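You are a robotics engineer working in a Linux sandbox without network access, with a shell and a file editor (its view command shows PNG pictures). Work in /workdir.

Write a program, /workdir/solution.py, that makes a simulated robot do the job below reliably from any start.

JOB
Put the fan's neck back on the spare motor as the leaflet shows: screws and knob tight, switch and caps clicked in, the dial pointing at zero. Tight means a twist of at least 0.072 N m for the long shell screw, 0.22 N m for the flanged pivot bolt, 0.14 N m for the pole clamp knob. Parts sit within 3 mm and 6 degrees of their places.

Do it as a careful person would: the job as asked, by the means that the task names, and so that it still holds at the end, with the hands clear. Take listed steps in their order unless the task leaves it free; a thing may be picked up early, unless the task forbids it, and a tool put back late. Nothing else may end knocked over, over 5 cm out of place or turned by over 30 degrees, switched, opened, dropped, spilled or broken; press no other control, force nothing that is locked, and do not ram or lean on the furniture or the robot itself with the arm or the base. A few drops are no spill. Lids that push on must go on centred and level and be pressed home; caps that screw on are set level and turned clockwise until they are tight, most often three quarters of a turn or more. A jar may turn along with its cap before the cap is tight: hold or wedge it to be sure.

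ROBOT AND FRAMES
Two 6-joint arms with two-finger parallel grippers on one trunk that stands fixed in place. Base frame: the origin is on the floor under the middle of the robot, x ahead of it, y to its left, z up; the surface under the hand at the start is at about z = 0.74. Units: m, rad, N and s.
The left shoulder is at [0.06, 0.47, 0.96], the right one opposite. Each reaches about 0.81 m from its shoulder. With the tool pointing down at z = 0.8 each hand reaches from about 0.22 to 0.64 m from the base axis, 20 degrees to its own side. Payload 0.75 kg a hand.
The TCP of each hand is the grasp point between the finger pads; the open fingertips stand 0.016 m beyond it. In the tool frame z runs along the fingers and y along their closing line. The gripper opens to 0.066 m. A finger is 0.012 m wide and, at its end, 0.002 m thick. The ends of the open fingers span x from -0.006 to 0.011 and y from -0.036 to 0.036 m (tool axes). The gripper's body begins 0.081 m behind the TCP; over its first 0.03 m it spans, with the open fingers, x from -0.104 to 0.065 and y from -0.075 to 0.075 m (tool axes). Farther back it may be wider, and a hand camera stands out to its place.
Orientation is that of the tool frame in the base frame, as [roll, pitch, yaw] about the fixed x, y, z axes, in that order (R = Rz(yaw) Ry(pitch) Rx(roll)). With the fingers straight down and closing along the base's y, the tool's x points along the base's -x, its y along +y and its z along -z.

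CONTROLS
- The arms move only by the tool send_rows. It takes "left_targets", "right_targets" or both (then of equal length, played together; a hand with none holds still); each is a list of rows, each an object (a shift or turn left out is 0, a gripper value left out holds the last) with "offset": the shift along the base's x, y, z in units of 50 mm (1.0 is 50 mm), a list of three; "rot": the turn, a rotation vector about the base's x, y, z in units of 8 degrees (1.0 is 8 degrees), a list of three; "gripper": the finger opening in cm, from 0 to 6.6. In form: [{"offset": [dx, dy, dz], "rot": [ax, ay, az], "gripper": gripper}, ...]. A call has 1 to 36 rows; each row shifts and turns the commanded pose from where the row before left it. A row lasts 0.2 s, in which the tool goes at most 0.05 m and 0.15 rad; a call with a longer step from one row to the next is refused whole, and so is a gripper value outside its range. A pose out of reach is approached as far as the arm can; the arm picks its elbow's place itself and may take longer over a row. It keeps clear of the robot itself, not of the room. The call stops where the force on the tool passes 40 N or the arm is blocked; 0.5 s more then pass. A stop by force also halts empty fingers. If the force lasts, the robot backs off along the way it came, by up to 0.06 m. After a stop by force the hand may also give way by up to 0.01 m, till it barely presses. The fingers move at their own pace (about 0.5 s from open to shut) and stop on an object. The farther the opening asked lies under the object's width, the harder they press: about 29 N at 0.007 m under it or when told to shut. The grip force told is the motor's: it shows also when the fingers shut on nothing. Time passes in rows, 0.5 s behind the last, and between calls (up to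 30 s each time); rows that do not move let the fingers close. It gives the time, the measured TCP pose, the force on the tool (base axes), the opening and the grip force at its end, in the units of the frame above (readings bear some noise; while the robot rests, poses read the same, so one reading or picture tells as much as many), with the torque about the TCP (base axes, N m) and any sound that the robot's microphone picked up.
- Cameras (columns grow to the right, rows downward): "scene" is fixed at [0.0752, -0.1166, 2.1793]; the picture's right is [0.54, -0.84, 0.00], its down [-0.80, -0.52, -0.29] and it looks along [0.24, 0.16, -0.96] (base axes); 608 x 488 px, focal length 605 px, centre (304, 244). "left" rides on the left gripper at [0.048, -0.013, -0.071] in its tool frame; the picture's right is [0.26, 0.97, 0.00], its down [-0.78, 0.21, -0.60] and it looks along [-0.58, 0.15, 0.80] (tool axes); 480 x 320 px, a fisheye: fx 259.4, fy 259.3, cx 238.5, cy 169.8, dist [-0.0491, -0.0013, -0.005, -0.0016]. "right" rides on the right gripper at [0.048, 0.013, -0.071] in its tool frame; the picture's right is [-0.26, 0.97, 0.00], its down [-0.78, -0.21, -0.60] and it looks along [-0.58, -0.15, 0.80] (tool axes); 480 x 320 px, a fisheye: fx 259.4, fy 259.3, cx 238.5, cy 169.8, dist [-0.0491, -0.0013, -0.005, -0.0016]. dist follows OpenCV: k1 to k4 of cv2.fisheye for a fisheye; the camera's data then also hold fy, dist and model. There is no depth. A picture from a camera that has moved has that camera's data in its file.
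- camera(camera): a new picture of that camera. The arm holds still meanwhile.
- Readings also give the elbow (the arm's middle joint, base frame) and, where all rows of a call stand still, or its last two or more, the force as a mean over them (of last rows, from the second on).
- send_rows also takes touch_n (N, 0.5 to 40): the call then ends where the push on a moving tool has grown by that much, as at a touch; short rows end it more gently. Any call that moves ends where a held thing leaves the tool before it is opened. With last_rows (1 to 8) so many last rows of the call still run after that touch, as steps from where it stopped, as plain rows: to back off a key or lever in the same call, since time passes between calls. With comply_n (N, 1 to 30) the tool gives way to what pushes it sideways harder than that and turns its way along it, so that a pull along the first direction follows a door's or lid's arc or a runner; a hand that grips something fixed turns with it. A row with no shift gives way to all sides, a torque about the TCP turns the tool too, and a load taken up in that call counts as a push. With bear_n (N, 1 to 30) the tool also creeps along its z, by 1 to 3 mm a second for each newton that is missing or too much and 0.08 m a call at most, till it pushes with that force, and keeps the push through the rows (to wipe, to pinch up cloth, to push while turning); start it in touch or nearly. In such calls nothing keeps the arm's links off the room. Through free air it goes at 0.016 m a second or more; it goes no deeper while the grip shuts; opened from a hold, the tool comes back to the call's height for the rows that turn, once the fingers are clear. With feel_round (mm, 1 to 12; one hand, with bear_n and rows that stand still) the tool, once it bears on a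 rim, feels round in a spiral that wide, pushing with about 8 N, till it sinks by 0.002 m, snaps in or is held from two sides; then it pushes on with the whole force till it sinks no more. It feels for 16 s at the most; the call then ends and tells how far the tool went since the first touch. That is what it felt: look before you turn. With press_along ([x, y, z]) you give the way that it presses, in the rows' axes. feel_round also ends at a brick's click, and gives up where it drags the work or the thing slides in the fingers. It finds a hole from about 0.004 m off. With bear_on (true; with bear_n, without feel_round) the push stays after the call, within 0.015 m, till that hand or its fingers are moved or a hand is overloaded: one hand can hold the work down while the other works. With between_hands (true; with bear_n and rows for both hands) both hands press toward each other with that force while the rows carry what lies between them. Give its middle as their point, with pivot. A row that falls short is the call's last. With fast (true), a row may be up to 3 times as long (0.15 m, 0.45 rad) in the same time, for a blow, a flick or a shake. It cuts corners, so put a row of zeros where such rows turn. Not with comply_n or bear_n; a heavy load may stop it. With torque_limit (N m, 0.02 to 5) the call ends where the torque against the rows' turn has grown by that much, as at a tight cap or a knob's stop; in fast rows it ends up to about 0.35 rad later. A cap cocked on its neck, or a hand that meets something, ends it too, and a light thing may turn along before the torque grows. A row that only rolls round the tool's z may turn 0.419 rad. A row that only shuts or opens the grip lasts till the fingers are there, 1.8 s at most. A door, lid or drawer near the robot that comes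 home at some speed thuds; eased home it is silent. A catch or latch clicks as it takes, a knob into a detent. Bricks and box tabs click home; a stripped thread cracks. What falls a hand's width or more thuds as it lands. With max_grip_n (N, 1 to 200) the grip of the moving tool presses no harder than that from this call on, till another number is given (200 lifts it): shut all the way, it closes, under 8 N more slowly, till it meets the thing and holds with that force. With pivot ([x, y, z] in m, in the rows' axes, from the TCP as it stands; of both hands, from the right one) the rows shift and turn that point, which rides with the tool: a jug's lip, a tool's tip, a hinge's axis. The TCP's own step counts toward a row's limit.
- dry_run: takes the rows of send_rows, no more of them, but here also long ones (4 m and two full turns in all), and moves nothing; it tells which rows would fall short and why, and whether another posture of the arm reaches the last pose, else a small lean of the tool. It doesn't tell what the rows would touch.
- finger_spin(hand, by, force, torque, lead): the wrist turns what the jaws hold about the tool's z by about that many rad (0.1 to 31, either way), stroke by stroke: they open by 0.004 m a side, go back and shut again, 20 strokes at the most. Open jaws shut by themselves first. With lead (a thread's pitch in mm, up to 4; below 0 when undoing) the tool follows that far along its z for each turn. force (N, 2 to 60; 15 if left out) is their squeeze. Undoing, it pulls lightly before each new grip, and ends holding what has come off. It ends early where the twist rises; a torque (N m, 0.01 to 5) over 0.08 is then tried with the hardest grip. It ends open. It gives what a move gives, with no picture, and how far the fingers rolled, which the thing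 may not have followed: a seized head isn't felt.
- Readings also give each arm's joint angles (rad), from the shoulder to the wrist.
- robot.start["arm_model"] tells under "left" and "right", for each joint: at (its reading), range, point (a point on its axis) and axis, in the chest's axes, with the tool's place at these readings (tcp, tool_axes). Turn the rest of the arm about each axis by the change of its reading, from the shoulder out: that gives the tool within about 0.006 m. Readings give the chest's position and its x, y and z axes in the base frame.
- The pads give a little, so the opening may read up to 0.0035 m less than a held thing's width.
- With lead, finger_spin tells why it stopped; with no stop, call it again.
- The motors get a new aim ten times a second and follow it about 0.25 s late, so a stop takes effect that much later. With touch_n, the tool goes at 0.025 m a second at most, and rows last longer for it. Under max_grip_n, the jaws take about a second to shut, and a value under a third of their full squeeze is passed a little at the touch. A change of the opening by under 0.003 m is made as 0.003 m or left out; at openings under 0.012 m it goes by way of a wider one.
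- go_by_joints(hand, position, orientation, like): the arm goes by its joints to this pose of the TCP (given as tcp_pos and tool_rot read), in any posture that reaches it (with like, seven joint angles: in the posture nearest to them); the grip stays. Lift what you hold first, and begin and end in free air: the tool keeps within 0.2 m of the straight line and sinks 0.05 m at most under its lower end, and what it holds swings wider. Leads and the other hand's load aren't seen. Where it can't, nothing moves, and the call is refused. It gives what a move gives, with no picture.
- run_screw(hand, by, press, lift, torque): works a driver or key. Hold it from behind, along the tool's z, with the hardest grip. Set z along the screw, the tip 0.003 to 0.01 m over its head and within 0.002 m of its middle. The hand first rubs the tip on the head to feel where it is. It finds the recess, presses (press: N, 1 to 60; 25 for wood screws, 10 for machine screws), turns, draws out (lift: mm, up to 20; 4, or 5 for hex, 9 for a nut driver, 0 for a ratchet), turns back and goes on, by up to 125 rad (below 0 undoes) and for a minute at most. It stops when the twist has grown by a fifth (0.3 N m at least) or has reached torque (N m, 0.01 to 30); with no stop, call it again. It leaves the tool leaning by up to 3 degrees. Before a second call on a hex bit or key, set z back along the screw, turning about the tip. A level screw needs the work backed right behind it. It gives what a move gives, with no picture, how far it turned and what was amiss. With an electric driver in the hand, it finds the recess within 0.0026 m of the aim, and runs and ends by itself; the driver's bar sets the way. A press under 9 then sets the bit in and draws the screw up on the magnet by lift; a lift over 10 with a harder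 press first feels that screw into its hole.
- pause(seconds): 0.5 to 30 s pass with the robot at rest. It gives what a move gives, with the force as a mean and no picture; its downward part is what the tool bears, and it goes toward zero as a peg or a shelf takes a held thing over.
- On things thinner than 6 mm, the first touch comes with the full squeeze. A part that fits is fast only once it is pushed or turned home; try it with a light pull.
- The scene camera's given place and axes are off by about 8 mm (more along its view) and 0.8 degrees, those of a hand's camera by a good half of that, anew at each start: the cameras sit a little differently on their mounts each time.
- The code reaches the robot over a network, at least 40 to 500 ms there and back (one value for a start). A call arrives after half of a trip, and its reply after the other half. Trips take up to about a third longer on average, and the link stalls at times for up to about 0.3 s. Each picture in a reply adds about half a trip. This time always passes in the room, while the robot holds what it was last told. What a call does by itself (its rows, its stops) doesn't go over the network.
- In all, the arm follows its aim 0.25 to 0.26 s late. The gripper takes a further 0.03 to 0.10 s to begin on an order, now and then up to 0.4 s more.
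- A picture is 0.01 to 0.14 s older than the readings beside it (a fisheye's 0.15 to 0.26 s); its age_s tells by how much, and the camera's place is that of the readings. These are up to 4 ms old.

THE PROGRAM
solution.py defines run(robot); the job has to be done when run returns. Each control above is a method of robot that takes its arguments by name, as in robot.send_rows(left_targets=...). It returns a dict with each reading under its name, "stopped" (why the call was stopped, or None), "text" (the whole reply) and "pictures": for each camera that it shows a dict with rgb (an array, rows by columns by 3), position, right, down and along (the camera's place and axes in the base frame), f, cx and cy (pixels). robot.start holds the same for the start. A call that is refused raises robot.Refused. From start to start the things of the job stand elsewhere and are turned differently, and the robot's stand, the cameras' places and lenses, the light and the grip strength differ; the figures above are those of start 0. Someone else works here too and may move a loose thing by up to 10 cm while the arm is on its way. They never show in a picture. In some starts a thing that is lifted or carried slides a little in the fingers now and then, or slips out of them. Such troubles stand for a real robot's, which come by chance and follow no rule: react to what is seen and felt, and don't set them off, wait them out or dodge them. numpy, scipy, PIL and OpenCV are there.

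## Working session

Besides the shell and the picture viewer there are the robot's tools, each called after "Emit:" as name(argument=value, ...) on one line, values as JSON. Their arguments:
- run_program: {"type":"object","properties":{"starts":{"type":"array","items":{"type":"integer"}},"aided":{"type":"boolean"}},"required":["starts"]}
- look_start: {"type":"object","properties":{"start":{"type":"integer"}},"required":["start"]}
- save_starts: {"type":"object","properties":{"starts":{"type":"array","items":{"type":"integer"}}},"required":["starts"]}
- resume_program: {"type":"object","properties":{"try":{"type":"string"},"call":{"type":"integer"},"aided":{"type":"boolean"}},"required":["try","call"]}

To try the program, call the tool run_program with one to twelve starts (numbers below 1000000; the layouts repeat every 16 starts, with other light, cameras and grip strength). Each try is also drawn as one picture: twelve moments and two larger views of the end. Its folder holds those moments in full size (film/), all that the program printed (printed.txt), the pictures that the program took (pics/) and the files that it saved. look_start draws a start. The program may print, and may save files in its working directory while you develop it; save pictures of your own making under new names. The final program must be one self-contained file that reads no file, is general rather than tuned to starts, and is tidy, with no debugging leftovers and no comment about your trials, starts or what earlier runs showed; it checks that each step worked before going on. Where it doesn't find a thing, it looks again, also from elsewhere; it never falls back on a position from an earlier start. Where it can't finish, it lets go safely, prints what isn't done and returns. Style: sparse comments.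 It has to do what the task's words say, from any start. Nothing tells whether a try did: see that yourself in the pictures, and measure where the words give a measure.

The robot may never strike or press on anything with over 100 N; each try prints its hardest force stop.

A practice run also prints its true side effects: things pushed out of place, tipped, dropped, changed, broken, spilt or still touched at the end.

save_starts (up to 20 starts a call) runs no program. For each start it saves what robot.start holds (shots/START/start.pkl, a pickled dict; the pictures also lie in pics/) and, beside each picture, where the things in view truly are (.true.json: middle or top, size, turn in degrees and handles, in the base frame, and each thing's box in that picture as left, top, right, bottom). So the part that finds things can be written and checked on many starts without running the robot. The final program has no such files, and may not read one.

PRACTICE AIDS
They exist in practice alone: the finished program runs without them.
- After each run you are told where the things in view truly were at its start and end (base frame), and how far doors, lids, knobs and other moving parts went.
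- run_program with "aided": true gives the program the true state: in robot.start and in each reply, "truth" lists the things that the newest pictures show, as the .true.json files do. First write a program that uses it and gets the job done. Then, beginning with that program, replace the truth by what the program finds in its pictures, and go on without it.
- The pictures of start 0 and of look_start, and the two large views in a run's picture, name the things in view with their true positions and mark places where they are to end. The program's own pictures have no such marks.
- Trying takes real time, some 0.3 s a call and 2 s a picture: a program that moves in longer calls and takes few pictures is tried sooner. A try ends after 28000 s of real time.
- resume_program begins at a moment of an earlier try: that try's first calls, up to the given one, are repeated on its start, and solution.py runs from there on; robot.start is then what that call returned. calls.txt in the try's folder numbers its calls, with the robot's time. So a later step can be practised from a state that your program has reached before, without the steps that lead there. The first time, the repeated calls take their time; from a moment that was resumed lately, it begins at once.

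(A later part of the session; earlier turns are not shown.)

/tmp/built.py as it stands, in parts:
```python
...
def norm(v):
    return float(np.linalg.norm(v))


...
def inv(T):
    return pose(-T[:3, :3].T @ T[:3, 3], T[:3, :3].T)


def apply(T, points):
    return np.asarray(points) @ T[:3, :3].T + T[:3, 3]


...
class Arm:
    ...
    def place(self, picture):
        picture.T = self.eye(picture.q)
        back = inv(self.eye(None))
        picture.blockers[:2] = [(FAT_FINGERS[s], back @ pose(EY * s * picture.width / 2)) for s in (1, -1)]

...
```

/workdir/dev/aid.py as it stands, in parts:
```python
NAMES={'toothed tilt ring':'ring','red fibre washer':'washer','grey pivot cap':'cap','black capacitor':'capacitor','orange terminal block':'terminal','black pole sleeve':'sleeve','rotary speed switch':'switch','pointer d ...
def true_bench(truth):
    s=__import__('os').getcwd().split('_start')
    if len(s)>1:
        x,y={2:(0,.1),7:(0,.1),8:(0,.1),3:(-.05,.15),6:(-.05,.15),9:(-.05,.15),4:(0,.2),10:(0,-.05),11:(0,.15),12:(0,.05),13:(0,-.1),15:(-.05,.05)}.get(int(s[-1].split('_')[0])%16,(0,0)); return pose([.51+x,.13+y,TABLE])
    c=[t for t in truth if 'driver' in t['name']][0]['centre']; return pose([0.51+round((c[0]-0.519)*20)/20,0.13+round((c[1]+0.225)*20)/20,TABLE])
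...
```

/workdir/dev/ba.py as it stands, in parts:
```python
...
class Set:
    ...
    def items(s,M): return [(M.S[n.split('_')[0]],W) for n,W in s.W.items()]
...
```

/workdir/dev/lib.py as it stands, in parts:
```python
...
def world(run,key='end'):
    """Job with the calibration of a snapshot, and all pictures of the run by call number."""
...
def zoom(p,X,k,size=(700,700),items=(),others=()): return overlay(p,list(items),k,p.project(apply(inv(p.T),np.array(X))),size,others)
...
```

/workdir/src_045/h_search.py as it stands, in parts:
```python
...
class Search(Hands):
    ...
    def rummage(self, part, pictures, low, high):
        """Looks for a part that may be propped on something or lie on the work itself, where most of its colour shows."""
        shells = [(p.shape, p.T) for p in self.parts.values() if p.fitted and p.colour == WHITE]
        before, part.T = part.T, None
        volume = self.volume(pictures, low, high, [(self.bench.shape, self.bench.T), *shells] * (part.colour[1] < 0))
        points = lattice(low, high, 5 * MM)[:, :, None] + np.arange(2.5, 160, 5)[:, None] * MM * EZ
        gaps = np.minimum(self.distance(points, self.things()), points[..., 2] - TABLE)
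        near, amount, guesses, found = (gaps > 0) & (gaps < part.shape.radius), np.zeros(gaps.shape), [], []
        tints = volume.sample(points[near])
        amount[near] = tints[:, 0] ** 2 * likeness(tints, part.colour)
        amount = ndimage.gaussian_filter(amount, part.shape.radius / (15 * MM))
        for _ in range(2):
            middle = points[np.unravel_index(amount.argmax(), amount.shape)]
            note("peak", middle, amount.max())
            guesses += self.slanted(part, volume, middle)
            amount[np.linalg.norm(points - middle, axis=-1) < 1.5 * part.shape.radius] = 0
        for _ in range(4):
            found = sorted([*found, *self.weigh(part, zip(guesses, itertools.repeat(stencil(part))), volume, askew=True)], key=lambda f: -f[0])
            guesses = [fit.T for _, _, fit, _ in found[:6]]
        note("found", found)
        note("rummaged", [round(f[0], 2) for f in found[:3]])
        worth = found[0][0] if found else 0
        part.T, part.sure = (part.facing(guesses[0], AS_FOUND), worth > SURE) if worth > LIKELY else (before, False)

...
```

Emit:
run_program(starts=[400,401,402,403,404,406,407,409,410,412,413,414], aided=true)

```text
start 400: the program ran to its end; ended at 2299 s after 1551 calls; force stops 1, the hardest at 67 N; side effects: none; picture: runs/050_start400/film.png
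truly, at the start (base frame, m): toothed tilt ring middle [0.457, -0.153, 0.744], turned -11.0 degrees; lower neck shell middle [0.422, 0.265, 0.757], turned -178.0 degrees; black capacitor middle [0.443, -0.033, 0.755], turned 148.0 degrees; orange terminal block middle [0.651, -0.177, 0.752], turned 129.0 degrees; black pole sleeve middle [0.282, 0.139, 0.756], turned 0.0 degrees; upper neck shell middle [0.369, 0.482, 0.758], turned 23.0 degrees; red fibre washer middle [0.305, -0.096, 0.742], turned -71.0 degrees; rotary speed switch middle [0.507, 0.049, 0.754], turned -71.0 degrees; long shell screw middle [0.555, -0.042, 0.766], turned -90.0 degrees; flanged pivot bolt middle [0.441, 0.069, 0.747], turned 49.0 degrees; grey pivot cap middle [0.361, -0.179, 0.747], turned -90.0 degrees; pointer dial middle [0.364, -0.094, 0.751], turned -29.0 degrees; rubber cord bush middle [0.26, -0.222, 0.749], turned -77.0 degrees; pole clamp knob middle [0.555, -0.134, 0.769], turned -90.0 degrees; yellow cross screwdriver middle [0.519, -0.225, 0.848], turned 83.0 degrees
truly, at the end (base frame, m): toothed tilt ring middle [0.51, 0.129, 0.802], turned 92.0 degrees; lower neck shell middle [0.429, 0.129, 0.803], turned -90.0 degrees; upper neck shell middle [0.409, 0.129, 0.834], turned -90.0 degrees; rotary speed switch middle [0.438, 0.129, 0.827], turned -89.0 degrees; long shell screw middle [0.438, 0.164, 0.828], turned 17.0 degrees; grey pivot cap middle [0.51, 0.13, 0.823], turned -17.0 degrees; pointer dial middle [0.438, 0.129, 0.858], turned -89.0 degrees; rubber cord bush middle [0.467, 0.128, 0.856], turned -36.0 degrees; pole clamp knob middle [0.358, 0.129, 0.85], turned 0.0 degrees; new propeller middle [0.368, -0.616, 0.757], turned -40.0 degrees; yellow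 cross screwdriver middle [0.519, -0.225, 0.848], turned 83.0 degrees; leaflet middle [0.703, 0.499, 0.873], turned -81.0 degrees

start 401: the program ran to its end; ended at 2485 s after 1353 calls; force stops 0; side effects: none; picture: runs/050_start401/film.png
truly, at the start (base frame, m): toothed tilt ring middle [0.448, -0.105, 0.744], turned -165.0 degrees; lower neck shell middle [0.401, 0.296, 0.757], turned -85.0 degrees; black capacitor middle [0.558, 0.041, 0.755], turned 132.0 degrees; orange terminal block middle [0.471, 0.212, 0.752], turned 23.0 degrees; black pole sleeve middle [0.307, 0.102, 0.756], turned -17.0 degrees; upper neck shell middle [0.347, 0.461, 0.758], turned 145.0 degrees; red fibre washer middle [0.292, -0.098, 0.742], turned -89.0 degrees; rotary speed switch middle [0.479, -0.04, 0.771], turned -48.0 degrees; long shell screw middle [0.555, -0.042, 0.766], turned -90.0 degrees; long shell screw middle [0.555, -0.07, 0.766], turned -90.0 degrees; flanged pivot bolt middle [0.35, -0.188, 0.747], turned -29.0 degrees; grey pivot cap middle [0.451, -0.181, 0.747], turned 91.0 degrees; pointer dial middle [0.366, -0.121, 0.751], turned -176.0 degrees; rubber cord bush middle [0.457, 0.024, 0.749], turned -122.0 degrees; pole clamp knob middle [0.592, -0.212, 0.753], turned -6.0 degrees; yellow cross screwdriver middle [0.519, -0.225, 0.848], turned 83.0 degrees
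truly, at the end (base frame, m): toothed tilt ring middle [0.51, 0.13, 0.802], turned -76.0 degrees; lower neck shell middle [0.43, 0.131, 0.803], turned -91.0 degrees; black pole sleeve middle [0.365, 0.132, 0.816], turned -91.0 degrees; upper neck shell middle [0.41, 0.131, 0.834], turned -92.0 degrees; long shell screw middle [0.439, 0.166, 0.828], turned 173.0 degrees; grey pivot cap middle [0.51, 0.13, 0.823], turned 152.0 degrees; pointer dial middle [0.438, 0.131, 0.858], turned -92.0 degrees; rubber cord bush middle [0.468, 0.13, 0.856], turned -110.0 degrees; pole clamp knob middle [0.359, 0.133, 0.85], turned -43.0 degrees; new propeller middle [0.368, -0.616, 0.757], turned -40.0 degrees; yellow cross screwdriver middle [0.519, -0.225, 0.848], turned 83.0 degrees; black guard pin middle [0.391, -0.81, 0.876], turned -90.0 degrees; leaflet middle [0.663, 0.468, 0.873], turned -89.0 degrees

start 402: the program ran to its end; ended at 2019 s after 1413 calls; force stops 0; side effects: none; picture: runs/050_start402/film.png
truly, at the start (base frame, m): toothed tilt ring middle [0.543, 0.132, 0.744], turned -62.0 degrees; lower neck shell middle [0.484, 0.416, 0.757], turned -75.0 degrees; black capacitor middle [0.344, -0.026, 0.755], turned -145.0 degrees; orange terminal block middle [0.395, -0.008, 0.752], turned 124.0 degrees; black pole sleeve middle [0.338, 0.413, 0.756], turned 9.0 degrees; upper neck shell middle [0.416, 0.599, 0.758], turned 66.0 degrees; red fibre washer middle [0.347, 0.028, 0.742], turned -106.0 degrees; rotary speed switch middle [0.462, 0.123, 0.754], turned -151.0 degrees; flanged pivot bolt middle [0.506, 0.143, 0.747], turned 95.0 degrees; grey pivot cap middle [0.447, -0.218, 0.747], turned -52.0 degrees; pointer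 dial middle [0.474, -0.053, 0.751], turned -175.0 degrees; rubber cord bush middle [0.27, 0.154, 0.749], turned -150.0 degrees; pole clamp knob middle [0.604, -0.101, 0.753], turned -80.0 degrees; yellow cross screwdriver middle [0.519, -0.125, 0.848], turned 83.0 degrees
truly, at the end (base frame, m): toothed tilt ring middle [0.51, 0.23, 0.802], turned -30.0 degrees; lower neck shell middle [0.429, 0.231, 0.803], turned -91.0 degrees; black pole sleeve middle [0.365, 0.232, 0.816], turned 89.0 degrees; upper neck shell middle [0.409, 0.232, 0.834], turned -91.0 degrees; long shell screw middle [0.438, 0.266, 0.828], turned -101.0 degrees; grey pivot cap middle [0.51, 0.23, 0.823], turned 21.0 degrees; pointer dial middle [0.438, 0.231, 0.858], turned -90.0 degrees; rubber cord bush middle [0.467, 0.231, 0.856], turned -120.0 degrees; new propeller middle [0.368, -0.516, 0.757], turned -40.0 degrees; cracked propeller middle [0.459, -0.829, 0.874], turned -70.0 degrees; small rear guard middle [0.465, -0.82, 0.855], turned -90.0 degrees; small guard nut middle [0.455, -0.82, 0.842], turned -90.0 degrees; yellow cross screwdriver middle [0.519, -0.125, 0.848], turned 83.0 degrees
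FAILED knob the clamp knob doesn't lie as it was set down

start 403: the program ran to its end; ended at 2249 s after 1618 calls; force stops 0; side effects: none; picture: runs/050_start403/film.png
truly, at the start (base frame, m): toothed tilt ring middle [0.46, -0.199, 0.744], turned -86.0 degrees; lower neck shell middle [0.344, 0.428, 0.757], turned 116.0 degrees; black capacitor middle [0.279, 0.221, 0.755], turned -24.0 degrees; orange terminal block middle [0.409, 0.213, 0.752], turned -40.0 degrees; black pole sleeve middle [0.391, 0.043, 0.756], turned -176.0 degrees; upper neck shell middle [0.313, 0.626, 0.758], turned 71.0 degrees; red fibre washer middle [0.23, 0.034, 0.742], turned -117.0 degrees; rotary speed switch middle [0.426, 0.125, 0.754], turned 141.0 degrees; long shell screw middle [0.505, 0.108, 0.766], turned -90.0 degrees; long shell screw middle [0.505, 0.08, 0.766], turned -90.0 degrees; flanged pivot bolt middle [0.525, -0.015, 0.747], turned -140.0 degrees; grey pivot cap middle [0.384, -0.057, 0.747], turned -66.0 degrees; pointer dial middle [0.46, 0.033, 0.751], turned -77.0 degrees; rubber cord bush middle [0.297, 0.071, 0.749], turned 103.0 degrees; yellow cross screwdriver middle [0.469, -0.075, 0.848], turned 83.0 degrees
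truly, at the end (base frame, m): toothed tilt ring middle [0.46, 0.279, 0.802], turned 4.0 degrees; lower neck shell middle [0.379, 0.279, 0.803], turned -90.0 degrees; black pole sleeve middle [0.313, 0.28, 0.816], turned -91.0 degrees; upper neck shell middle [0.359, 0.279, 0.834], turned -91.0 degrees; long shell screw middle [0.388, 0.244, 0.828], turned -33.0 degrees; grey pivot cap middle [0.46, 0.28, 0.823], turned 18.0 degrees; pointer dial middle [0.388, 0.279, 0.858], turned -93.0 degrees; rubber cord bush middle [0.417, 0.278, 0.856], turned 130.0 degrees; pole clamp knob middle [0.308, 0.28, 0.85], turned 135.0 degrees; black guard pin middle [0.341, -0.66, 0.876], turned -90.0 degrees; new propeller middle [0.318, -0.466, 0.757], turned -40.0 degrees; cracked propeller middle [0.408, -0.779, 0.874], turned -70.0 degrees; small rear guard middle [0.415, -0.77, 0.855], turned -90.0 degrees; small guard nut middle [0.405, -0.77, 0.842], turned -90.0 degrees; leaflet middle [0.613, 0.643, 0.873], turned -92.0 degrees; black guard pin middle [0.532, -0.77, 0.876], turned -90.0 degrees

start 404: the program ran to its end; ended at 2291 s after 1413 calls; force stops 0; side effects: none; picture: runs/050_start404/film.png
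truly, at the start (base frame, m): toothed tilt ring middle [0.348, -0.101, 0.744], turned -146.0 degrees; lower neck shell middle [0.429, 0.473, 0.757], turned 18.0 degrees; black capacitor middle [0.302, 0.246, 0.755], turned -19.0 degrees; orange terminal block middle [0.466, -0.066, 0.752], turned -158.0 degrees; black pole sleeve middle [0.285, 0.352, 0.756], turned -16.0 degrees; upper neck shell middle [0.46, 0.652, 0.758], turned 91.0 degrees; red fibre washer middle [0.329, -0.028, 0.742], turned -75.0 degrees; rotary speed switch middle [0.483, 0.164, 0.754], turned -4.0 degrees; flanged pivot bolt middle [0.313, 0.07, 0.747], turned -145.0 degrees; grey pivot cap middle [0.411, 0.038, 0.747], turned 62.0 degrees; pointer dial middle [0.399, 0.107, 0.751], turned -79.0 degrees; rubber cord bush middle [0.532, 0.241, 0.749], turned -175.0 degrees; pole clamp knob middle [0.507, 0.113, 0.753], turned -10.0 degrees; yellow cross screwdriver middle [0.519, -0.025, 0.848], turned 83.0 degrees; new propeller middle [0.368, -0.416, 0.757], turned -40.0 degrees
truly, at the end (base frame, m): toothed tilt ring middle [0.51, 0.33, 0.802], turned -74.0 degrees; lower neck shell middle [0.429, 0.329, 0.803], turned -90.0 degrees; black pole sleeve middle [0.365, 0.328, 0.816], turned 90.0 degrees; upper neck shell middle [0.409, 0.328, 0.834], turned -90.0 degrees; long shell screw middle [0.438, 0.364, 0.828], turned 159.0 degrees; grey pivot cap middle [0.51, 0.33, 0.823], turned 120.0 degrees; pointer dial middle [0.438, 0.329, 0.858], turned -90.0 degrees; rubber cord bush middle [0.467, 0.328, 0.856], turned -175.0 degrees; pole clamp knob middle [0.358, 0.328, 0.85], turned 2.0 degrees; black guard pin middle [0.391, -0.61, 0.876], turned -90.0 degrees; new propeller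 middle [0.368, -0.416, 0.757], turned -40.0 degrees; cracked propeller middle [0.458, -0.729, 0.874], turned -70.0 degrees; small rear guard middle [0.465, -0.72, 0.855], turned -90.0 degrees; small guard nut middle [0.455, -0.72, 0.842], turned -90.0 degrees; black guard pin middle [0.392, -0.83, 0.876], turned -90.0 degrees

start 406: the program ran to its end; ended at 4552 s after 1894 calls; force stops 0; side effects: neck lower is still touched; picture: runs/050_start406/film.png
truly, at the start (base frame, m): toothed tilt ring middle [0.316, 0.069, 0.744], turned -115.0 degrees; lower neck shell middle [0.373, 0.45, 0.757], turned 99.0 degrees; black capacitor middle [0.268, 0.267, 0.755], turned -115.0 degrees; orange terminal block middle [0.455, -0.203, 0.752], turned 57.0 degrees; black pole sleeve middle [0.525, 0.158, 0.756], turned -43.0 degrees; upper neck shell middle [0.394, 0.613, 0.758], turned -6.0 degrees; red fibre washer middle [0.229, 0.063, 0.742], turned -56.0 degrees; rotary speed switch middle [0.416, 0.143, 0.754], turned -143.0 degrees; flanged pivot bolt middle [0.514, -0.055, 0.747], turned -165.0 degrees; grey pivot cap middle [0.362, -0.182, 0.747], turned 143.0 degrees; pointer dial middle [0.409, 0.031, 0.751], turned -112.0 degrees; rubber cord bush middle [0.297, 0.158, 0.755], turned 26.0 degrees; pole clamp knob middle [0.443, 0.028, 0.759], turned -131.0 degrees; yellow cross screwdriver middle [0.469, -0.075, 0.848], turned 83.0 degrees
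truly, at the end (base frame, m): toothed tilt ring middle [0.46, 0.279, 0.802], turned -55.0 degrees; lower neck shell middle [0.234, 0.281, 0.818], turned 91.0 degrees; black pole sleeve middle [0.324, 0.394, 0.756], turned -45.0 degrees; upper neck shell middle [0.376, 0.264, 0.81], turned -102.0 degrees; red fibre washer middle [0.229, 0.063, 0.742], turned -56.0 degrees; rotary speed switch middle [0.215, 0.309, 0.85], turned 126.0 degrees; long shell screw middle [0.505, 0.108, 0.766], turned -90.0 degrees; long shell screw middle [0.505, 0.08, 0.766], turned -90.0 degrees; flanged pivot bolt middle [0.514, -0.055, 0.747], turned -165.0 degrees; grey pivot cap middle [0.362, -0.182, 0.747], turned 143.0 degrees; pointer dial middle [0.427, 0.019, 0.751], turned -71.0 degrees; rubber cord bush middle [0.297, 0.158, 0.755], turned 26.0 degrees; pole clamp knob middle [0.455, 0.027, 0.759], turned -107.0 degrees; black guard pin middle [0.341, -0.66, 0.876], turned -90.0 degrees; new propeller middle [0.318, -0.466, 0.757], turned -40.0 degrees; cracked propeller middle [0.408, -0.779, 0.874], turned -70.0 degrees
FAILED switch the switch can't be found
FAILED terminal there is no way to take the terminal block
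FAILED sleeve the pole sleeve isn't where it was
FAILED upper there is no way to take the upper shell

start 407: the program ran to its end; ended at 3717 s after 2190 calls; force stops 0; side effects: none; picture: runs/050_start407/film.png
truly, at the start (base frame, m): toothed tilt ring middle [0.298, 0.03, 0.744], turned -64.0 degrees; lower neck shell middle [0.412, 0.389, 0.757], turned 90.0 degrees; black capacitor middle [0.454, -0.03, 0.755], turned -50.0 degrees; orange terminal block middle [0.441, 0.087, 0.752], turned 76.0 degrees; black pole sleeve middle [0.396, 0.021, 0.756], turned 86.0 degrees; upper neck shell middle [0.439, 0.626, 0.758], turned -145.0 degrees; red fibre washer middle [0.271, -0.096, 0.742], turned -62.0 degrees; rotary speed switch middle [0.518, 0.112, 0.754], turned 90.0 degrees; long shell screw middle [0.555, 0.058, 0.766], turned -90.0 degrees; long shell screw middle [0.555, 0.03, 0.766], turned -90.0 degrees; flanged pivot bolt middle [0.408, 0.101, 0.755], turned -7.0 degrees; grey pivot cap middle [0.361, -0.043, 0.747], turned -80.0 degrees; pointer dial middle [0.458, -0.167, 0.751], turned 1.0 degrees; rubber cord bush middle [0.289, 0.131, 0.749], turned -165.0 degrees; pole clamp knob middle [0.644, -0.033, 0.753], turned 115.0 degrees; yellow cross screwdriver middle [0.519, -0.125, 0.848], turned 83.0 degrees
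truly, at the end (base frame, m): toothed tilt ring middle [0.51, 0.229, 0.802], turned -3.0 degrees; lower neck shell middle [0.429, 0.229, 0.803], turned -90.0 degrees; upper neck shell middle [0.409, 0.229, 0.834], turned -90.0 degrees; long shell screw middle [0.437, 0.264, 0.828], turned -24.0 degrees; grey pivot cap middle [0.51, 0.23, 0.823], turned -4.0 degrees; pointer dial middle [0.438, 0.229, 0.858], turned -88.0 degrees; pole clamp knob middle [0.358, 0.229, 0.85], turned 179.0 degrees; new propeller middle [0.368, -0.516, 0.757], turned -40.0 degrees; black guard pin middle [0.391, -0.71, 0.876], turned -90.0 degrees; cracked propeller middle [0.458, -0.829, 0.874], turned -70.0 degrees; small rear guard middle [0.465, -0.82, 0.855], turned -90.0 degrees; small guard nut middle [0.455, -0.82, 0.842], turned -90.0 degrees; yellow cross screwdriver middle [0.519, -0.125, 0.848], turned 83.0 degrees
FAILED bush the cord bush can't be found

start 409: the program ran to its end; ended at 2024 s after 1409 calls; force stops 0; side effects: none; picture: runs/050_start409/film.png
truly, at the start (base frame, m): toothed tilt ring middle [0.367, -0.167, 0.744], turned 95.0 degrees; lower neck shell middle [0.396, 0.461, 0.757], turned -82.0 degrees; black capacitor middle [0.578, 0.051, 0.755], turned -94.0 degrees; orange terminal block middle [0.487, -0.168, 0.752], turned -123.0 degrees; black pole sleeve middle [0.356, 0.361, 0.756], turned 87.0 degrees; upper neck shell middle [0.419, 0.655, 0.758], turned -67.0 degrees; red fibre washer middle [0.328, -0.03, 0.742], turned -77.0 degrees; rotary speed switch middle [0.438, 0.2, 0.754], turned 4.0 degrees; long shell screw middle [0.505, 0.108, 0.766], turned -90.0 degrees; long shell screw middle [0.505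, 0.08, 0.766], turned -90.0 degrees; flanged pivot bolt middle [0.264, -0.096, 0.747], turned 158.0 degrees; grey pivot cap middle [0.296, 0.083, 0.747], turned 63.0 degrees; pointer dial middle [0.425, 0.108, 0.751], turned -66.0 degrees; rubber cord bush middle [0.477, 0.011, 0.749], turned -108.0 degrees; pole clamp knob middle [0.578, -0.035, 0.753], turned 175.0 degrees; yellow cross screwdriver middle [0.469, -0.075, 0.848], turned 83.0 degrees
truly, at the end (base frame, m): toothed tilt ring middle [0.461, 0.28, 0.802], turned 172.0 degrees; lower neck shell middle [0.379, 0.28, 0.803], turned -90.0 degrees; black pole sleeve middle [0.314, 0.28, 0.816], turned -91.0 degrees; upper neck shell middle [0.359, 0.28, 0.834], turned -91.0 degrees; long shell screw middle [0.388, 0.315, 0.828], turned -25.0 degrees; grey pivot cap middle [0.46, 0.28, 0.823], turned 49.0 degrees; pointer dial middle [0.388, 0.28, 0.858], turned -90.0 degrees; rubber cord bush middle [0.417, 0.279, 0.856], turned 8.0 degrees; pole clamp knob middle [0.308, 0.281, 0.85], turned -58.0 degrees; black guard pin middle [0.341, -0.66, 0.876], turned -90.0 degrees; new propeller middle [0.318, -0.466, 0.757], turned -40.0 degrees; cracked propeller middle [0.408, -0.779, 0.874], turned -70.0 degrees; small rear guard middle [0.415, -0.77, 0.855], turned -90.0 degrees; small guard nut middle [0.405, -0.77, 0.842], turned -90.0 degrees; black guard pin middle [0.532, -0.77, 0.876], turned -90.0 degrees; leaflet middle [0.68, 0.601, 0.873], turned -100.0 degrees

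start 410: the program ran to its end; ended at 2121 s after 1415 calls; force stops 0; side effects: none; picture: runs/050_start410/film.png
truly, at the start (base frame, m): toothed tilt ring middle [0.445, -0.339, 0.744], turned 69.0 degrees; lower neck shell middle [0.355, 0.249, 0.757], turned 26.0 degrees; black capacitor middle [0.615, -0.196, 0.755], turned 129.0 degrees; orange terminal block middle [0.478, -0.075, 0.752], turned 114.0 degrees; black pole sleeve middle [0.635, -0.059, 0.756], turned 90.0 degrees; upper neck shell middle [0.431, 0.461, 0.758], turned 110.0 degrees; red fibre washer middle [0.267, -0.186, 0.742], turned -80.0 degrees; rotary speed switch middle [0.467, -0.017, 0.754], turned -23.0 degrees; flanged pivot bolt middle [0.324, -0.081, 0.747], turned 3.0 degrees; grey pivot cap middle [0.323, -0.328, 0.747], turned 98.0 degrees; pointer dial middle [0.467, -0.172, 0.751], turned -6.0 degrees; rubber cord bush middle [0.417, -0.097, 0.749], turned -174.0 degrees; pole clamp knob middle [0.596, -0.257, 0.753], turned 165.0 degrees; yellow cross screwdriver middle [0.519, -0.275, 0.848], turned 83.0 degrees
truly, at the end (base frame, m): toothed tilt ring middle [0.51, 0.08, 0.802], turned -22.0 degrees; lower neck shell middle [0.429, 0.079, 0.803], turned -90.0 degrees; upper neck shell middle [0.409, 0.079, 0.834], turned -91.0 degrees; long shell screw middle [0.438, 0.114, 0.828], turned 15.0 degrees; grey pivot cap middle [0.51, 0.08, 0.823], turned 22.0 degrees; pointer dial middle [0.438, 0.079, 0.858], turned -91.0 degrees; rubber cord bush middle [0.467, 0.078, 0.856], turned -150.0 degrees; pole clamp knob middle [0.358, 0.08, 0.85], turned 80.0 degrees; new propeller middle [0.368, -0.666, 0.757], turned -40.0 degrees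; yellow cross screwdriver middle [0.519, -0.275, 0.848], turned 83.0 degrees; leaflet middle [0.674, 0.445, 0.873], turned -82.0 degrees
FAILED sleeve there is no way to take the pole sleeve

start 412: the program ran to its end; ended at 1815 s after 1248 calls; force stops 0; side effects: none; picture: runs/050_start412/film.png
truly, at the start (base frame, m): toothed tilt ring middle [0.296, -0.024, 0.744], turned 44.0 degrees; lower neck shell middle [0.416, 0.333, 0.757], turned -118.0 degrees; black capacitor middle [0.49, -0.031, 0.755], turned -98.0 degrees; orange terminal block middle [0.303, 0.2, 0.752], turned 54.0 degrees; black pole sleeve middle [0.628, 0.032, 0.756], turned -171.0 degrees; upper neck shell middle [0.361, 0.579, 0.758], turned -83.0 degrees; red fibre washer middle [0.38, -0.013, 0.742], turned -93.0 degrees; rotary speed switch middle [0.498, 0.118, 0.754], turned 153.0 degrees; long shell screw middle [0.555, -0.02, 0.766], turned -90.0 degrees; flanged pivot bolt middle [0.321, 0.035, 0.749], turned -100.0 degrees; grey pivot cap middle [0.442, -0.158, 0.747], turned -41.0 degrees; pointer dial middle [0.404, -0.072, 0.751], turned -119.0 degrees; rubber cord bush middle [0.403, -0.266, 0.749], turned -106.0 degrees; pole clamp knob middle [0.638, -0.11, 0.753], turned -64.0 degrees; yellow cross screwdriver middle [0.519, -0.175, 0.848], turned 83.0 degrees
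truly, at the end (base frame, m): toothed tilt ring middle [0.51, 0.18, 0.802], turned 91.0 degrees; lower neck shell middle [0.43, 0.18, 0.803], turned -90.0 degrees; upper neck shell middle [0.41, 0.18, 0.834], turned -91.0 degrees; long shell screw middle [0.439, 0.215, 0.828], turned -2.0 degrees; grey pivot cap middle [0.51, 0.18, 0.823], turned 38.0 degrees; pointer dial middle [0.438, 0.18, 0.858], turned -92.0 degrees; rubber cord bush middle [0.468, 0.179, 0.856], turned -40.0 degrees; pole clamp knob middle [0.359, 0.181, 0.85], turned 3.0 degrees; new propeller middle [0.368, -0.566, 0.757], turned -40.0 degrees; black guard pin middle [0.391, -0.76, 0.876], turned -90.0 degrees; yellow cross screwdriver middle [0.519, -0.175, 0.848], turned 83.0 degrees; leaflet middle [0.656, 0.563, 0.873], turned -88.0 degrees; cracked propeller middle [0.458, -0.879, 0.874], turned -70.0 degrees

start 413: the program ran to its end; ended at 2194 s after 1471 calls; force stops 0; side effects: none; picture: runs/050_start413/film.png
truly, at the start (base frame, m): toothed tilt ring middle [0.695, -0.307, 0.744], turned -5.0 degrees; lower neck shell middle [0.494, 0.167, 0.757], turned -82.0 degrees; black capacitor middle [0.384, -0.395, 0.755], turned 152.0 degrees; orange terminal block middle [0.328, 0.12, 0.752], turned 139.0 degrees; black pole sleeve middle [0.663, -0.205, 0.756], turned -48.0 degrees; upper neck shell middle [0.404, 0.382, 0.758], turned 144.0 degrees; red fibre washer middle [0.334, -0.329, 0.742], turned -103.0 degrees; rotary speed switch middle [0.484, -0.085, 0.754], turned -2.0 degrees; long shell screw middle [0.555, -0.142, 0.766], turned -90.0 degrees; long shell screw middle [0.555, -0.17, 0.766], turned -90.0 degrees; flanged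 pivot bolt middle [0.66, -0.267, 0.747], turned -81.0 degrees; grey pivot cap middle [0.385, -0.244, 0.747], turned 70.0 degrees; pointer dial middle [0.5, -0.264, 0.751], turned 38.0 degrees; rubber cord bush middle [0.521, -0.136, 0.749], turned 126.0 degrees; pole clamp knob middle [0.482, -0.19, 0.753], turned 154.0 degrees; yellow cross screwdriver middle [0.519, -0.325, 0.848], turned 83.0 degrees
truly, at the end (base frame, m): toothed tilt ring middle [0.51, 0.031, 0.802], turned 50.0 degrees; lower neck shell middle [0.43, 0.032, 0.803], turned -91.0 degrees; upper neck shell middle [0.41, 0.032, 0.834], turned -91.0 degrees; rotary speed switch middle [0.439, 0.031, 0.827], turned -92.0 degrees; long shell screw middle [0.439, 0.066, 0.828], turned 79.0 degrees; long shell screw middle [0.438, -0.004, 0.828], turned 26.0 degrees; grey pivot cap middle [0.51, 0.03, 0.823], turned -36.0 degrees; pointer dial middle [0.439, 0.031, 0.858], turned -93.0 degrees; rubber cord bush middle [0.468, 0.03, 0.856], turned -97.0 degrees; pole clamp knob middle [0.359, 0.033, 0.85], turned 178.0 degrees; yellow cross screwdriver middle [0.519, -0.325, 0.848], turned 83.0 degrees; new propeller middle [0.368, -0.716, 0.757], turned -40.0 degrees

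start 414: the program ran to its end; ended at 2730 s after 1663 calls; force stops 0; side effects: none; picture: runs/050_start414/film.png
truly, at the start (base frame, m): toothed tilt ring middle [0.347, -0.323, 0.744], turned 141.0 degrees; lower neck shell middle [0.423, 0.301, 0.757], turned 161.0 degrees; black capacitor middle [0.568, 0.01, 0.755], turned 92.0 degrees; orange terminal block middle [0.289, 0.163, 0.752], turned 127.0 degrees; black pole sleeve middle [0.448, -0.384, 0.756], turned 113.0 degrees; upper neck shell middle [0.472, 0.559, 0.758], turned -120.0 degrees; red fibre washer middle [0.443, -0.14, 0.742], turned -83.0 degrees; rotary speed switch middle [0.473, 0.048, 0.754], turned -173.0 degrees; long shell screw middle [0.555, -0.042, 0.766], turned -90.0 degrees; long shell screw middle [0.555, -0.07, 0.766], turned -90.0 degrees; flanged pivot bolt middle [0.405, -0.259, 0.747], turned -166.0 degrees; grey pivot cap middle [0.268, -0.076, 0.747], turned -19.0 degrees; pointer dial middle [0.424, -0.085, 0.751], turned -84.0 degrees; rubber cord bush middle [0.519, 0.004, 0.749], turned 130.0 degrees; pole clamp knob middle [0.65, -0.16, 0.753], turned 57.0 degrees; yellow cross screwdriver middle [0.519, -0.225, 0.848], turned 83.0 degrees
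truly, at the end (base frame, m): toothed tilt ring middle [0.51, 0.13, 0.802], turned -118.0 degrees; lower neck shell middle [0.429, 0.13, 0.803], turned -90.0 degrees; black pole sleeve middle [0.362, 0.13, 0.816], turned 90.0 degrees; upper neck shell middle [0.409, 0.13, 0.834], turned -91.0 degrees; long shell screw middle [0.438, 0.165, 0.828], turned -75.0 degrees; long shell screw middle [0.496, 0.08, 0.743], turned 91.0 degrees; grey pivot cap middle [0.51, 0.13, 0.823], turned 42.0 degrees; pointer dial middle [0.438, 0.13, 0.858], turned -90.0 degrees; rubber cord bush middle [0.467, 0.129, 0.856], turned 132.0 degrees; pole clamp knob middle [0.358, 0.131, 0.85], turned 89.0 degrees; new propeller middle [0.368, -0.616, 0.757], turned -40.0 degrees; yellow cross screwdriver middle [0.519, -0.225, 0.848], turned 83.0 degrees; black guard pin middle [0.392, -0.81, 0.876], turned -90.0 degrees
FAILED screw2 there is no way to take the right shell screw
```

```bash
cd /workdir; cat dev/L; for s in 400 401 402 403 404 406 407 409 410 412 413 414; do echo "== $s"; grep -E "DROP|TROUBLE|rummaged|FAILED" runs/050_start$s/log.txt | grep -v "on purpose" | cut -d' ' -f1,3- | cut -c1-60 | tr '\n' '|' | cut -c1-1100; echo; done
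```

```text
#!/bin/bash
# L run from to [exclude]
sed -n "/${2:-.}/,/${3:-STEP end}/p" /workdir/runs/$1/log.txt | sed 's/.*Fz-\?[0-9]*;//' | grep -v "${4:-settled}" | cut -c1-${W:-170}
== 400
108 TROUBLE the tilt ring isn't where it was|246 DROP switch -250.5,-70.2,20.9|482 DROP upper -154.3,3.6,118.3|565 DROP screw1 -59.4,16.1,189.9|616 TROUBLE the left shell screw isn't in its hole|631 rummaged [np.float32(0.54), np.float32(0.49), np.float32|679 TROUBLE the left shell screw isn't in the fingers|691 rummaged [np.float32(1.05), np.float32(1.05), np.float32|699 rummaged [np.float32(1.0), np.float32(1.0), np.float32(1|717 TROUBLE the left arm was stopped|732 rummaged [np.float32(1.07), np.float32(0.98), np.float32|739 rummaged [np.float32(1.0), np.float32(0.99), np.float32(|  s -1.9,-0.1,-0.8 Fz-9;   s -0.7,0.4,2.2 Fz-7;   s -0.1,0.6|1303 DROP cap -223.6,-151.1,64.0|

== 401
158 DROP lower -165.1,166.7,98.4|216 DROP switch -30.2,-171.3,41.2|365 DROP sleeve -228.2,-16.2,40.0|471 DROP screw1 10.8,-79.7,181.9|490 rummaged [np.float32(0.76), np.float32(0.76), np.float32|496 rummaged [np.float32(0.95), np.float32(0.93), np.float32|554 TROUBLE the left shell screw doesn't lie as it was set d|569 rummaged [np.float32(1.26), np.float32(1.22), np.float32|578 rummaged [np.float32(1.09), np.float32(1.09), np.float32|1122 DROP knob 93.2,-360.6,43.4|

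== 402
118 DROP ring 13.9,-89.0,134.5|194 DROP lower -103.1,73.1,118.9|400 DROP upper -92.0,113.4,155.7|727 DROP washer -61.0,-95.5,117.7|1118 DROP knob -153.4,-3.2,131.4|1146 rummaged [np.float32(-0.38), np.float32(-0.71), np.floa|1157 rummaged []|1167 rummaged [np.float32(-0.41), np.float32(-0.63)]|1199 TROUBLE the clamp knob isn't in the fingers|1253 TROUBLE the clamp knob doesn't lie as it was set down|1288 TROUBLE the clamp knob doesn't lie as it was set down|1300 rummaged [np.float32(1.01), np.float32(1.0), np.float32|1306 rummaged [np.float32(1.43), np.float32(1.38), np.float3|1327 TROUBLE the clamp knob doesn't lie as it was set down|1327 FAILED knob the clamp knob doesn't lie as it was set do|

== 403
92 DROP ring 0.9,-479.3,19.2|303 DROP capacitor -142.2,-0.9,204.0|319 rummaged [np.float32(1.25), np.float32(1.23), np.float32|328 rummaged [np.float32(1.44), np.float32(1.41), np.float32|334 rummaged [np.float32(1.56), np.float32(1.55), np.float32|609 DROP upper -85.9,233.6,117.2|1134 DROP cap 2.2,-3.0,99.9|1189 DROP knob 27.8,-115.5,133.8|1331 rummaged [np.float32(1.13), np.float32(1.08), np.float3|1344 rummaged [np.float32(1.16), np.float32(1.16), np.float3|1404 TROUBLE the clamp knob doesn't lie as it was set down|1418 rummaged [np.float32(1.07), np.float32(1.07), np.float3|1424 rummaged [np.float32(1.4), np.float32(1.33), np.float32|

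== 404
224 DROP terminal -57.9,-405.4,38.9|343 DROP capacitor -94.1,2.2,91.5|366 rummaged [np.float32(0.21), np.float32(0.21), np.float32|375 rummaged [np.float32(0.59), np.float32(0.56), np.float32|384 rummaged [np.float32(1.23), np.float32(1.09), np.float32|402 rummaged [np.float32(0.74), np.float32(0.74), np.float32|415 rummaged [np.float32(0.8), np.float32(0.67), np.float32(|428 rummaged [np.float32(0.59), np.float32(0.35), np.float32|474 rummaged []|482 rummaged []|502 rummaged [np.float32(0.78), np.float32(0.77), np.float32|523 rummaged [np.float32(0.76), np.float32(0.76), np.float32|523 TROUBLE the capacitor can't be found|830 DROP washer -179.7,-357.0,19.4|897 DROP bolt -82.6,-56.0,161.8|913 rummaged [np.float32(0.65), np.float32(0.65), np.float32|1074 TROUBLE there is no way to take the cord bush|1102 DROP bush 21.7,-89.6,60.1|1149 TROUBLE the cord bush doesn't lie as it was set down|

== 406
167 DROP switch -66.7,-13.9,152.2|190 rummaged [np.float32(2.56), np.float32(2.56), np.float32|216 TROUBLE the switch doesn't lie as it was set down|230 rummaged [np.float32(1.05), np.float32(1.05), np.float32|242 rummaged [np.float32(0.11), np.float32(0.11), np.float32|253 rummaged [np.float32(0.16), np.float32(0.16), np.float32|274 rummaged [np.float32(0.1), np.float32(0.03), np.float32(|288 rummaged [np.float32(0.1), np.float32(0.08), np.float32(|304 rummaged [np.float32(0.35), np.float32(0.35), np.float32|350 rummaged [np.float32(0.54), np.float32(0.44), np.float32|370 rummaged [np.float32(0.04), np.float32(0.04), np.float32|390 rummaged [np.float32(-0.22), np.float32(-0.3), np.float3|390 TROUBLE the switch can't be found|404 rummaged [np.float32(0.56), np.float32(0.33), np.float32|416 rummaged [np.float32(0.17), np.float32(0.13), np.float32|429 rummaged [np.float32(0.74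), np.float32(0.66), np.float32|451 rummaged [np.float32(0.4), np.float32(0.16), np.float32(|466 rummaged [np.float32(0.45), np.float32(0.44), np.float32|480 rummaged [np.float32(0.24), np.float32(0.24), np.float3

== 407
160 DROP switch -66.6,-178.5,86.3|239 DROP terminal -207.7,-153.7,63.8|566 DROP upper -99.5,439.3,45.2|955 DROP bolt -145.3,-125.4,81.5|973 rummaged [np.float32(1.2), np.float32(1.18), np.float32(|1141 DROP bush -92.6,-26.4,166.6|1159 rummaged [np.float32(-1.07)]|1170 rummaged [np.float32(0.1), np.float32(0.06), np.float32|1180 rummaged [np.float32(0.2), np.float32(0.19), np.float32|1200 rummaged [np.float32(-0.18), np.float32(-0.2), np.float|1214 rummaged []|1228 rummaged [np.float32(-0.06), np.float32(-0.1), np.float|1274 rummaged [np.float32(0.06), np.float32(0.03), np.float3|1296 rummaged [np.float32(0.3), np.float32(0.3), np.float32(|1316 rummaged [np.float32(0.29), np.float32(0.27), np.float3|1316 TROUBLE the cord bush can't be found|1330 rummaged [np.float32(0.24), np.float32(0.24), np.float3|1339 rummaged [np.float32(-0.06), np.float32(-0.15), np.floa|1348 rummaged [np.float32(0.93), np.float32(0.82), np.float3|1369 rummaged []|1384 rummaged [np.float32(-0.23), np.float32(-0.31), np.floa|1398 rummaged []|1442 rummaged []|1463 rummaged []|1484 rummaged []|1484 TROUBLE the cord

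== 409
554 DROP screw2 -12.4,-109.2,173.7|570 rummaged [np.float32(1.26), np.float32(1.26), np.float32|576 rummaged [np.float32(1.2), np.float32(1.11), np.float32(|597 TROUBLE the right shell screw doesn't lie as it was set |609 rummaged [np.float32(1.33), np.float32(1.28), np.float32|630 TROUBLE the right shell screw isn't in the fingers|645 rummaged [np.float32(1.21), np.float32(1.21), np.float32|653 rummaged [np.float32(1.12), np.float32(1.12), np.float32|778 DROP washer -3.5,-3.0,89.3|992 DROP bush -10.4,-189.4,115.3|1054 DROP cap -163.4,-197.7,28.0|1116 DROP knob -44.6,-136.9,126.7|1164 TROUBLE the clamp knob doesn't lie as it was set down|1179 rummaged [np.float32(0.99), np.float32(0.97), np.float3|1188 rummaged [np.float32(1.03), np.float32(1.03), np.float3|

== 410
160 DROP lower -131.2,3.0,91.2|375 DROP sleeve 66.3,-208.9,118.7|393 TROUBLE there is no way to take the pole sleeve|407 TROUBLE there is no way to take the pole sleeve|419 TROUBLE there is no way to take the pole sleeve|431 TROUBLE there is no way to take the pole sleeve|431 FAILED sleeve there is no way to take the pole sleeve|633 DROP screw2 44.9,-203.4,126.9|651 rummaged [np.float32(1.27), np.float32(1.27), np.float32|835 DROP washer -228.9,-186.9,60.8|1367 DROP dial -241.1,-71.9,27.2|

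== 412
243 DROP terminal -46.6,-2.0,80.3|330 DROP sleeve -67.0,-182.5,127.3|  s -0.3,0.7,1.0 Fz-6;   s -0.1,0.4,2.5 Fz-7;   s -0.5,0.7,5|726 DROP bolt -0.6,-0.8,110.7|939 TROUBLE the pivot cap isn't where it was|1160 DROP dial -105.8,-251.5,41.0|

== 413
101 DROP ring -0.5,-1.7,92.2|191 DROP lower -66.5,132.6,47.1|332 DROP terminal -116.0,43.9,147.6|351 rummaged [np.float32(0.16), np.float32(0.11), np.float32|362 rummaged [np.float32(0.28), np.float32(0.28), np.float32|374 rummaged [np.float32(0.41), np.float32(0.38), np.float32|567 DROP screw1 -74.6,32.7,153.9|615 TROUBLE the left shell screw isn't in its hole|629 rummaged [np.float32(0.83), np.float32(0.83), np.float32|636 rummaged [np.float32(1.02), np.float32(0.96), np.float32|662 TROUBLE the left shell screw doesn't lie as it was set d|674 rummaged [np.float32(0.55), np.float32(0.51), np.float32|682 rummaged [np.float32(0.85), np.float32(0.81), np.float32|901 TROUBLE the right arm was stopped|1170 DROP bush -38.9,-0.9,133.3|

== 414
97 DROP ring -164.2,-268.4,59.8|373 DROP capacitor 11.9,-93.9,204.1|391 rummaged [np.float32(-0.3)]|403 rummaged [np.float32(0.55), np.float32(0.52), np.float32|415 rummaged [np.float32(0.33), np.float32(0.33), np.float32|435 rummaged [np.float32(0.6), np.float32(0.51), np.float32(|451 rummaged [np.float32(0.45), np.float32(0.44), np.float32|465 rummaged [np.float32(0.43), np.float32(0.41), np.float32|652 DROP sleeve -237.7,-126.4,24.0|923 DROP screw2 -74.4,-42.4,157.7|974 TROUBLE the right shell screw isn't in its hole|989 rummaged [np.float32(-0.0), np.float32(-0.07), np.float3|996 rummaged [np.float32(0.83), np.float32(0.75), np.float32|1007 rummaged [np.float32(1.48), np.float32(1.43), np.float3|1047 TROUBLE the right shell screw isn't in the fingers|1063 rummaged [np.float32(0.77),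 np.float32(0.77), np.float3|1069 rummaged [np.float32(0.77), np.float32(0.77), np.float3|1080 rummaged [np.float32(1.34), np.float32(0.76), np.float3|1088 TROUBLE there is no way to take the right shell screw|1102 rummaged [np.float32(1.52), np.float32(0.79), np.float3|1111 TROUBLE there is no way to 
```

```bash
cd /workdir; sed -i 's/note("rummaged", \[round(f\[0\], 2) for f in found\[:3\]\])/note("rummaged", float(found[0][0]) if found else 0)/' src/h_search.py; W=160 dev/L 050_start402 "STEP knob" "STEP dial" "settled\|peak" | cut -c1-150 | head -60
```

```text
1098 1511s STEP knob real 1931 cpu 122
1098 1511s route clamp knob 2.85 right direct tilt 53 slope 0 w 30 open 37
1104 1526s refine clamp knob n 143 score 0.32 moved 0.0,-0.1,0.3 0.7,-0.1,-1.3 est-true -0.1,0.4,0.0 tilt 1/0 yaw -80/-80.0
1111 1533s gripped 1.7,-1.3,-0.2 rot -0.3,-0.4,-0.3 F -16.3,-5.4,6.2 w 30.2 z 32.0
1113 1534s grasp clamp knob n 152 score 0.35 moved 0.1,-0.1,-0.3 3.5,-0.4,-0.2 est-true 0.8,-0.1,-0.3 tilt 3/1 yaw -79/-80.0
1116 1542s grasp clamp knob n 151 score 0.35 moved -0.1,-0.2,-0.0 0.4,0.4,-0.4 est-true 0.5,0.5,-0.5 tilt 4/1 yaw -90/-91.0
1116 1542s refine upper shell n 367 score 0.29 moved -1.6,-0.5,-0.7 -0.2,0.6,0.0 est-true -1.2,-1.2,-0.5 tilt 0/0 yaw 0/-91.0
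1118 1544s DROP knob -153.4,-3.2,131.4
1119 1545s TEXT heard: thud
1121 1547s TROUBLE dropped on purpose
1126 1551s refine clamp knob n 117 score 0.09 moved -0.0,-0.0,6.1 -0.1,-0.2,0.2 est-true 1.5,171.8,98.9 tilt 0/167 yaw -89/72.0
1126 1551s refine clamp knob n 93 score 0.23 moved 1.7,-5.4,4.1 7.6,-3.6,3.2 est-true 3.1,166.5,96.9 tilt 8/167 yaw -86/72.0
1135 1578s refine clamp knob n 376 score 0.00 moved -0.7,-0.3,-1.1 0.3,-0.1,0.0 est-true 0.8,171.5,91.8 tilt 0/167 yaw -90/72.0
1135 1578s refine clamp knob n 360 score 0.00 moved -8.9,-0.2,1.2 1.1,5.5,1.9 est-true -7.4,171.7,94.0 tilt 6/167 yaw -88/72.0
1146 1602s rummaged [np.float32(-0.38), np.float32(-0.71), np.float32(-0.71)]
1157 1628s rummaged []
1167 1656s rummaged [np.float32(-0.41), np.float32(-0.63)]
1187 1703s route clamp knob 0.00 left direct tilt 0 slope -0 w 30 open 37
1192 1716s refine clamp knob n 150 score 0.21 moved -3.5,3.9,-0.3 -0.0,-0.2,-4.6 est-true -3.4,4.3,-3.0 tilt 0/167 yaw -110/72.0
1199 1722s gripped -0.6,2.0,-2.6 rot 0.3,0.2,0.1 F -1.0,1.1,4.4 w 4.2 z 32.5
1199 1722s TROUBLE the clamp knob isn't in the fingers
1213 1744s route clamp knob 3.38 right via tilt 52 slope -0 w 30 open 37
1216 1755s refine clamp knob n 224 score 0.26 moved 0.2,0.7,0.3 0.8,0.5,-0.7 est-true 0.2,0.6,1.3 tilt 179/180 yaw -105/76.0
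1228 1766s gripped -1.4,-0.5,0.1 rot 0.1,0.2,0.3 F -8.8,-8.7,5.9 w 30.4 z 19.3
1230 1767s grasp clamp knob n 197 score 0.26 moved 1.0,-0.9,0.1 2.1,1.8,-0.2 est-true 1.2,-0.9,1.2 tilt 178/180 yaw -104/75.0
1233 1775s TEXT right hand out of reach, approached as far as the arm can: row 2 (row 2: the arm would meet the robot's body; short by 0.007 m and 0.0
1234 1779s TEXT right hand out of reach, approached as far as the arm can: row 20 (row 20: the arm would meet the robot's body; short by 0.003 m and 0
1240 1784s refused
1241 1785s refused
1242 1786s TEXT right hand out of reach, approached as far as the arm can: row 1 (row 1: the arm would meet the robot's body; short by 0.004 m and 0.0
1242 1786s refused
1243 1787s refused
1244 1787s refused
1245 1788s refused
1246 1789s refused
1247 1790s refused
1248 1791s refused
1253 1796s refine clamp knob n 120 score 0.03 moved 2.8,-3.0,0.0 0.0,-0.0,1.5 est-true -26.6,31.5,1.6 tilt 90/180 yaw -133/95.0
1253 1796s TROUBLE the clamp knob doesn't lie as it was set down
1265 1814s route clamp knob 3.39 right via tilt 52 slope 0 w 30 open 37
1268 1826s refine clamp knob n 223 score 0.25 moved 0.3,-0.2,0.6 -0.6,0.1,-1.1 est-true 1.2,-0.6,1.0 tilt 180/180 yaw -130/95.0
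1275 1833s gripped -0.1,0.0,1.1 rot 0.1,-0.2,-0.0 F -0.4,-2.1,0.8 w 30.4 z 19.3
1277 1834s grasp clamp knob n 201 score 0.29 moved -0.1,0.2,0.9 -1.3,-1.5,0.4 est-true -0.1,-0.6,0.8 tilt 178/179 yaw -129/95.0
1288 1853s refine clamp knob n 193 score 0.22 moved 1.7,2.5,-0.1 -0.0,2.7,-3.2 est-true -0.4,-0.6,-1.4 tilt 90/90 yaw 177/0.0
1288 1853s TROUBLE the clamp knob doesn't lie as it was set down
1300 1874s rummaged [np.float32(1.01), np.float32(1.0), np.float32(1.0)]
1306 1895s rummaged [np.float32(1.43), np.float32(1.38), np.float32(1.38)]
1306 1895s route clamp knob 1.82 right via tilt 25 slope 7 w 30 open 37
1309 1914s refine clamp knob n 122 score 0.26 moved 0.2,1.0,0.2 -0.3,-2.2,-0.2 est-true 0.6,-0.4,2.1 tilt 92/90 yaw -179/0.0
1314 1920s gripped -1.0,-0.5,-0.3 rot 0.1,-0.1,-0.3 F 0.3,-0.6,5.5 w 30.4 z 28.1
1316 1921s grasp clamp knob n 132 score 0.32 moved 0.0,-0.1,0.5 -0.2,-0.1,-0.4 est-true 0.9,-0.2,2.4 tilt 92/90 yaw -179/0.0
1327 1933s refine clamp knob n 156 score 0.20 moved 1.1,1.6,0.0 -0.3,0.3,-10.6 est-true 0.6,-1.1,0.1 tilt 51/50 yaw 170/-29.0
1327 1933s TROUBLE the clamp knob doesn't lie as it was set down
1327 1933s FAILED knob the clamp knob doesn't lie as it was set down
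1330 1936s RESULT knob est-true -21.5,281.8,98.8 tilt 0/50 yaw 0/-29.0
1330 1936s STEP dial real 2413 cpu 196
```

```bash
cd /workdir/dev; export OMP_NUM_THREADS=1 OPENBLAS_NUM_THREADS=1; cat > z16.py <<'EOF'
# z16.py run:state:key:first:last ... : nearest views of the true place of a part
from lib import *
rows=[]
for a in sys.argv[1:]:
    run,st,key,a,b=a.split(':'); job,P=world(run,st); pics=[p for n,p in P.items() if int(a)<=n<=int(b)]
    for p in pics: p.arm.place(p)
    ts=[(n,t) for n,p in P.items() if int(a)<=n<=int(b) for t in p.truth or [] if NAMES.get(t['name'],'screw' if 'shell screw' in t['name'] else '')==key.rstrip('12')]
    if key.startswith('screw'): ts=[(n,t) for n,t in ts if t['tilt']>5]
    if not ts: print(run,'not in view'); continue
    tr=ts[-1][1]; B=true_bench(job.truth); c=apply(job.bench.T@inv(B),np.array(tr['centre'])); print(run,len(pics),'pics; truth tilt',tr['tilt'],'yaw',tr['yaw'],'in bench',apply(inv(B),np.array(tr['centre']))*1e3,'seen in',[n for n,t in ts])
    seen=[P[n] for n,t in ts]; ims=[zoom(p,c,2.5,(260,260)) for p in sorted(seen,key=lambda p:norm(p.T[:3,3]-c))[:6]]
    rows.append(np.hstack(ims+[np.zeros((260,260,3),'u1')]*(6-len(ims))))
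cv2.imwrite('/workdir/v/z16.png',np.vstack(rows))
EOF
python z16.py 050_start404:sleeve:capacitor:345:430 050_start406:terminal:switch:169:190 050_start406:terminal:switch:217:260 050_start407:cap:bush:1143:1320 050_start410:upper:sleeve:377:431 050_start414:washer:screw2:975:1010 050_start414:washer:screw2:1048:1110
```

```text
050_start404 26 pics; truth tilt 36 yaw 89.0 in bench [-104.    2.   72.] seen in [351, 354, 357, 360, 363, 366, 369, 372, 375, 378, 381, 384, 387, 390, 393, 396, 399, 402, 405, 408, 411, 415, 418, 421, 425, 428]
050_start406 6 pics; truth tilt 19 yaw -52.0 in bench [-57. -28.  91.] seen in [175, 178, 181, 184, 187, 190]
050_start406 11 pics; truth tilt 44 yaw -166.0 in bench [-128. -270.   39.] seen in [222, 227, 230, 233, 238, 242, 245, 248, 253, 256, 259]
050_start407 49 pics; truth tilt 90 yaw -32.0 in bench [-136.   11.   18.] seen in [1151, 1154, 1159, 1164, 1167, 1170, 1173, 1176, 1180, 1183, 1186, 1189, 1192, 1195, 1200, 1203, 1208, 1211, 1214, 1217, 1221, 1224, 1228, 1231, 1234, 1237, 1240, 1243, 1246, 1249, 1252, 1256, 1261, 1264, 1268, 1271, 1274, 1278, 1281, 1286, 1290, 1293, 1296, 1299, 1302, 1305, 1308, 1311, 1316]
050_start410 12 pics; truth tilt 179 yaw -85.0 in bench [191. -86.  16.] seen in [385, 388, 393, 401, 404, 407, 413, 416, 419, 425, 428, 431]
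050_start414 9 pics; truth tilt 86 yaw 85.0 in bench [-14. -53.   3.] seen in [981, 984, 989, 992, 996, 999, 1002, 1007, 1010]
050_start414 14 pics; truth tilt 86 yaw 91.0 in bench [-14. -50.   3.] seen in [1054, 1059, 1063, 1066, 1069, 1072, 1077, 1080, 1083, 1088, 1094, 1099, 1102, 1107]
```

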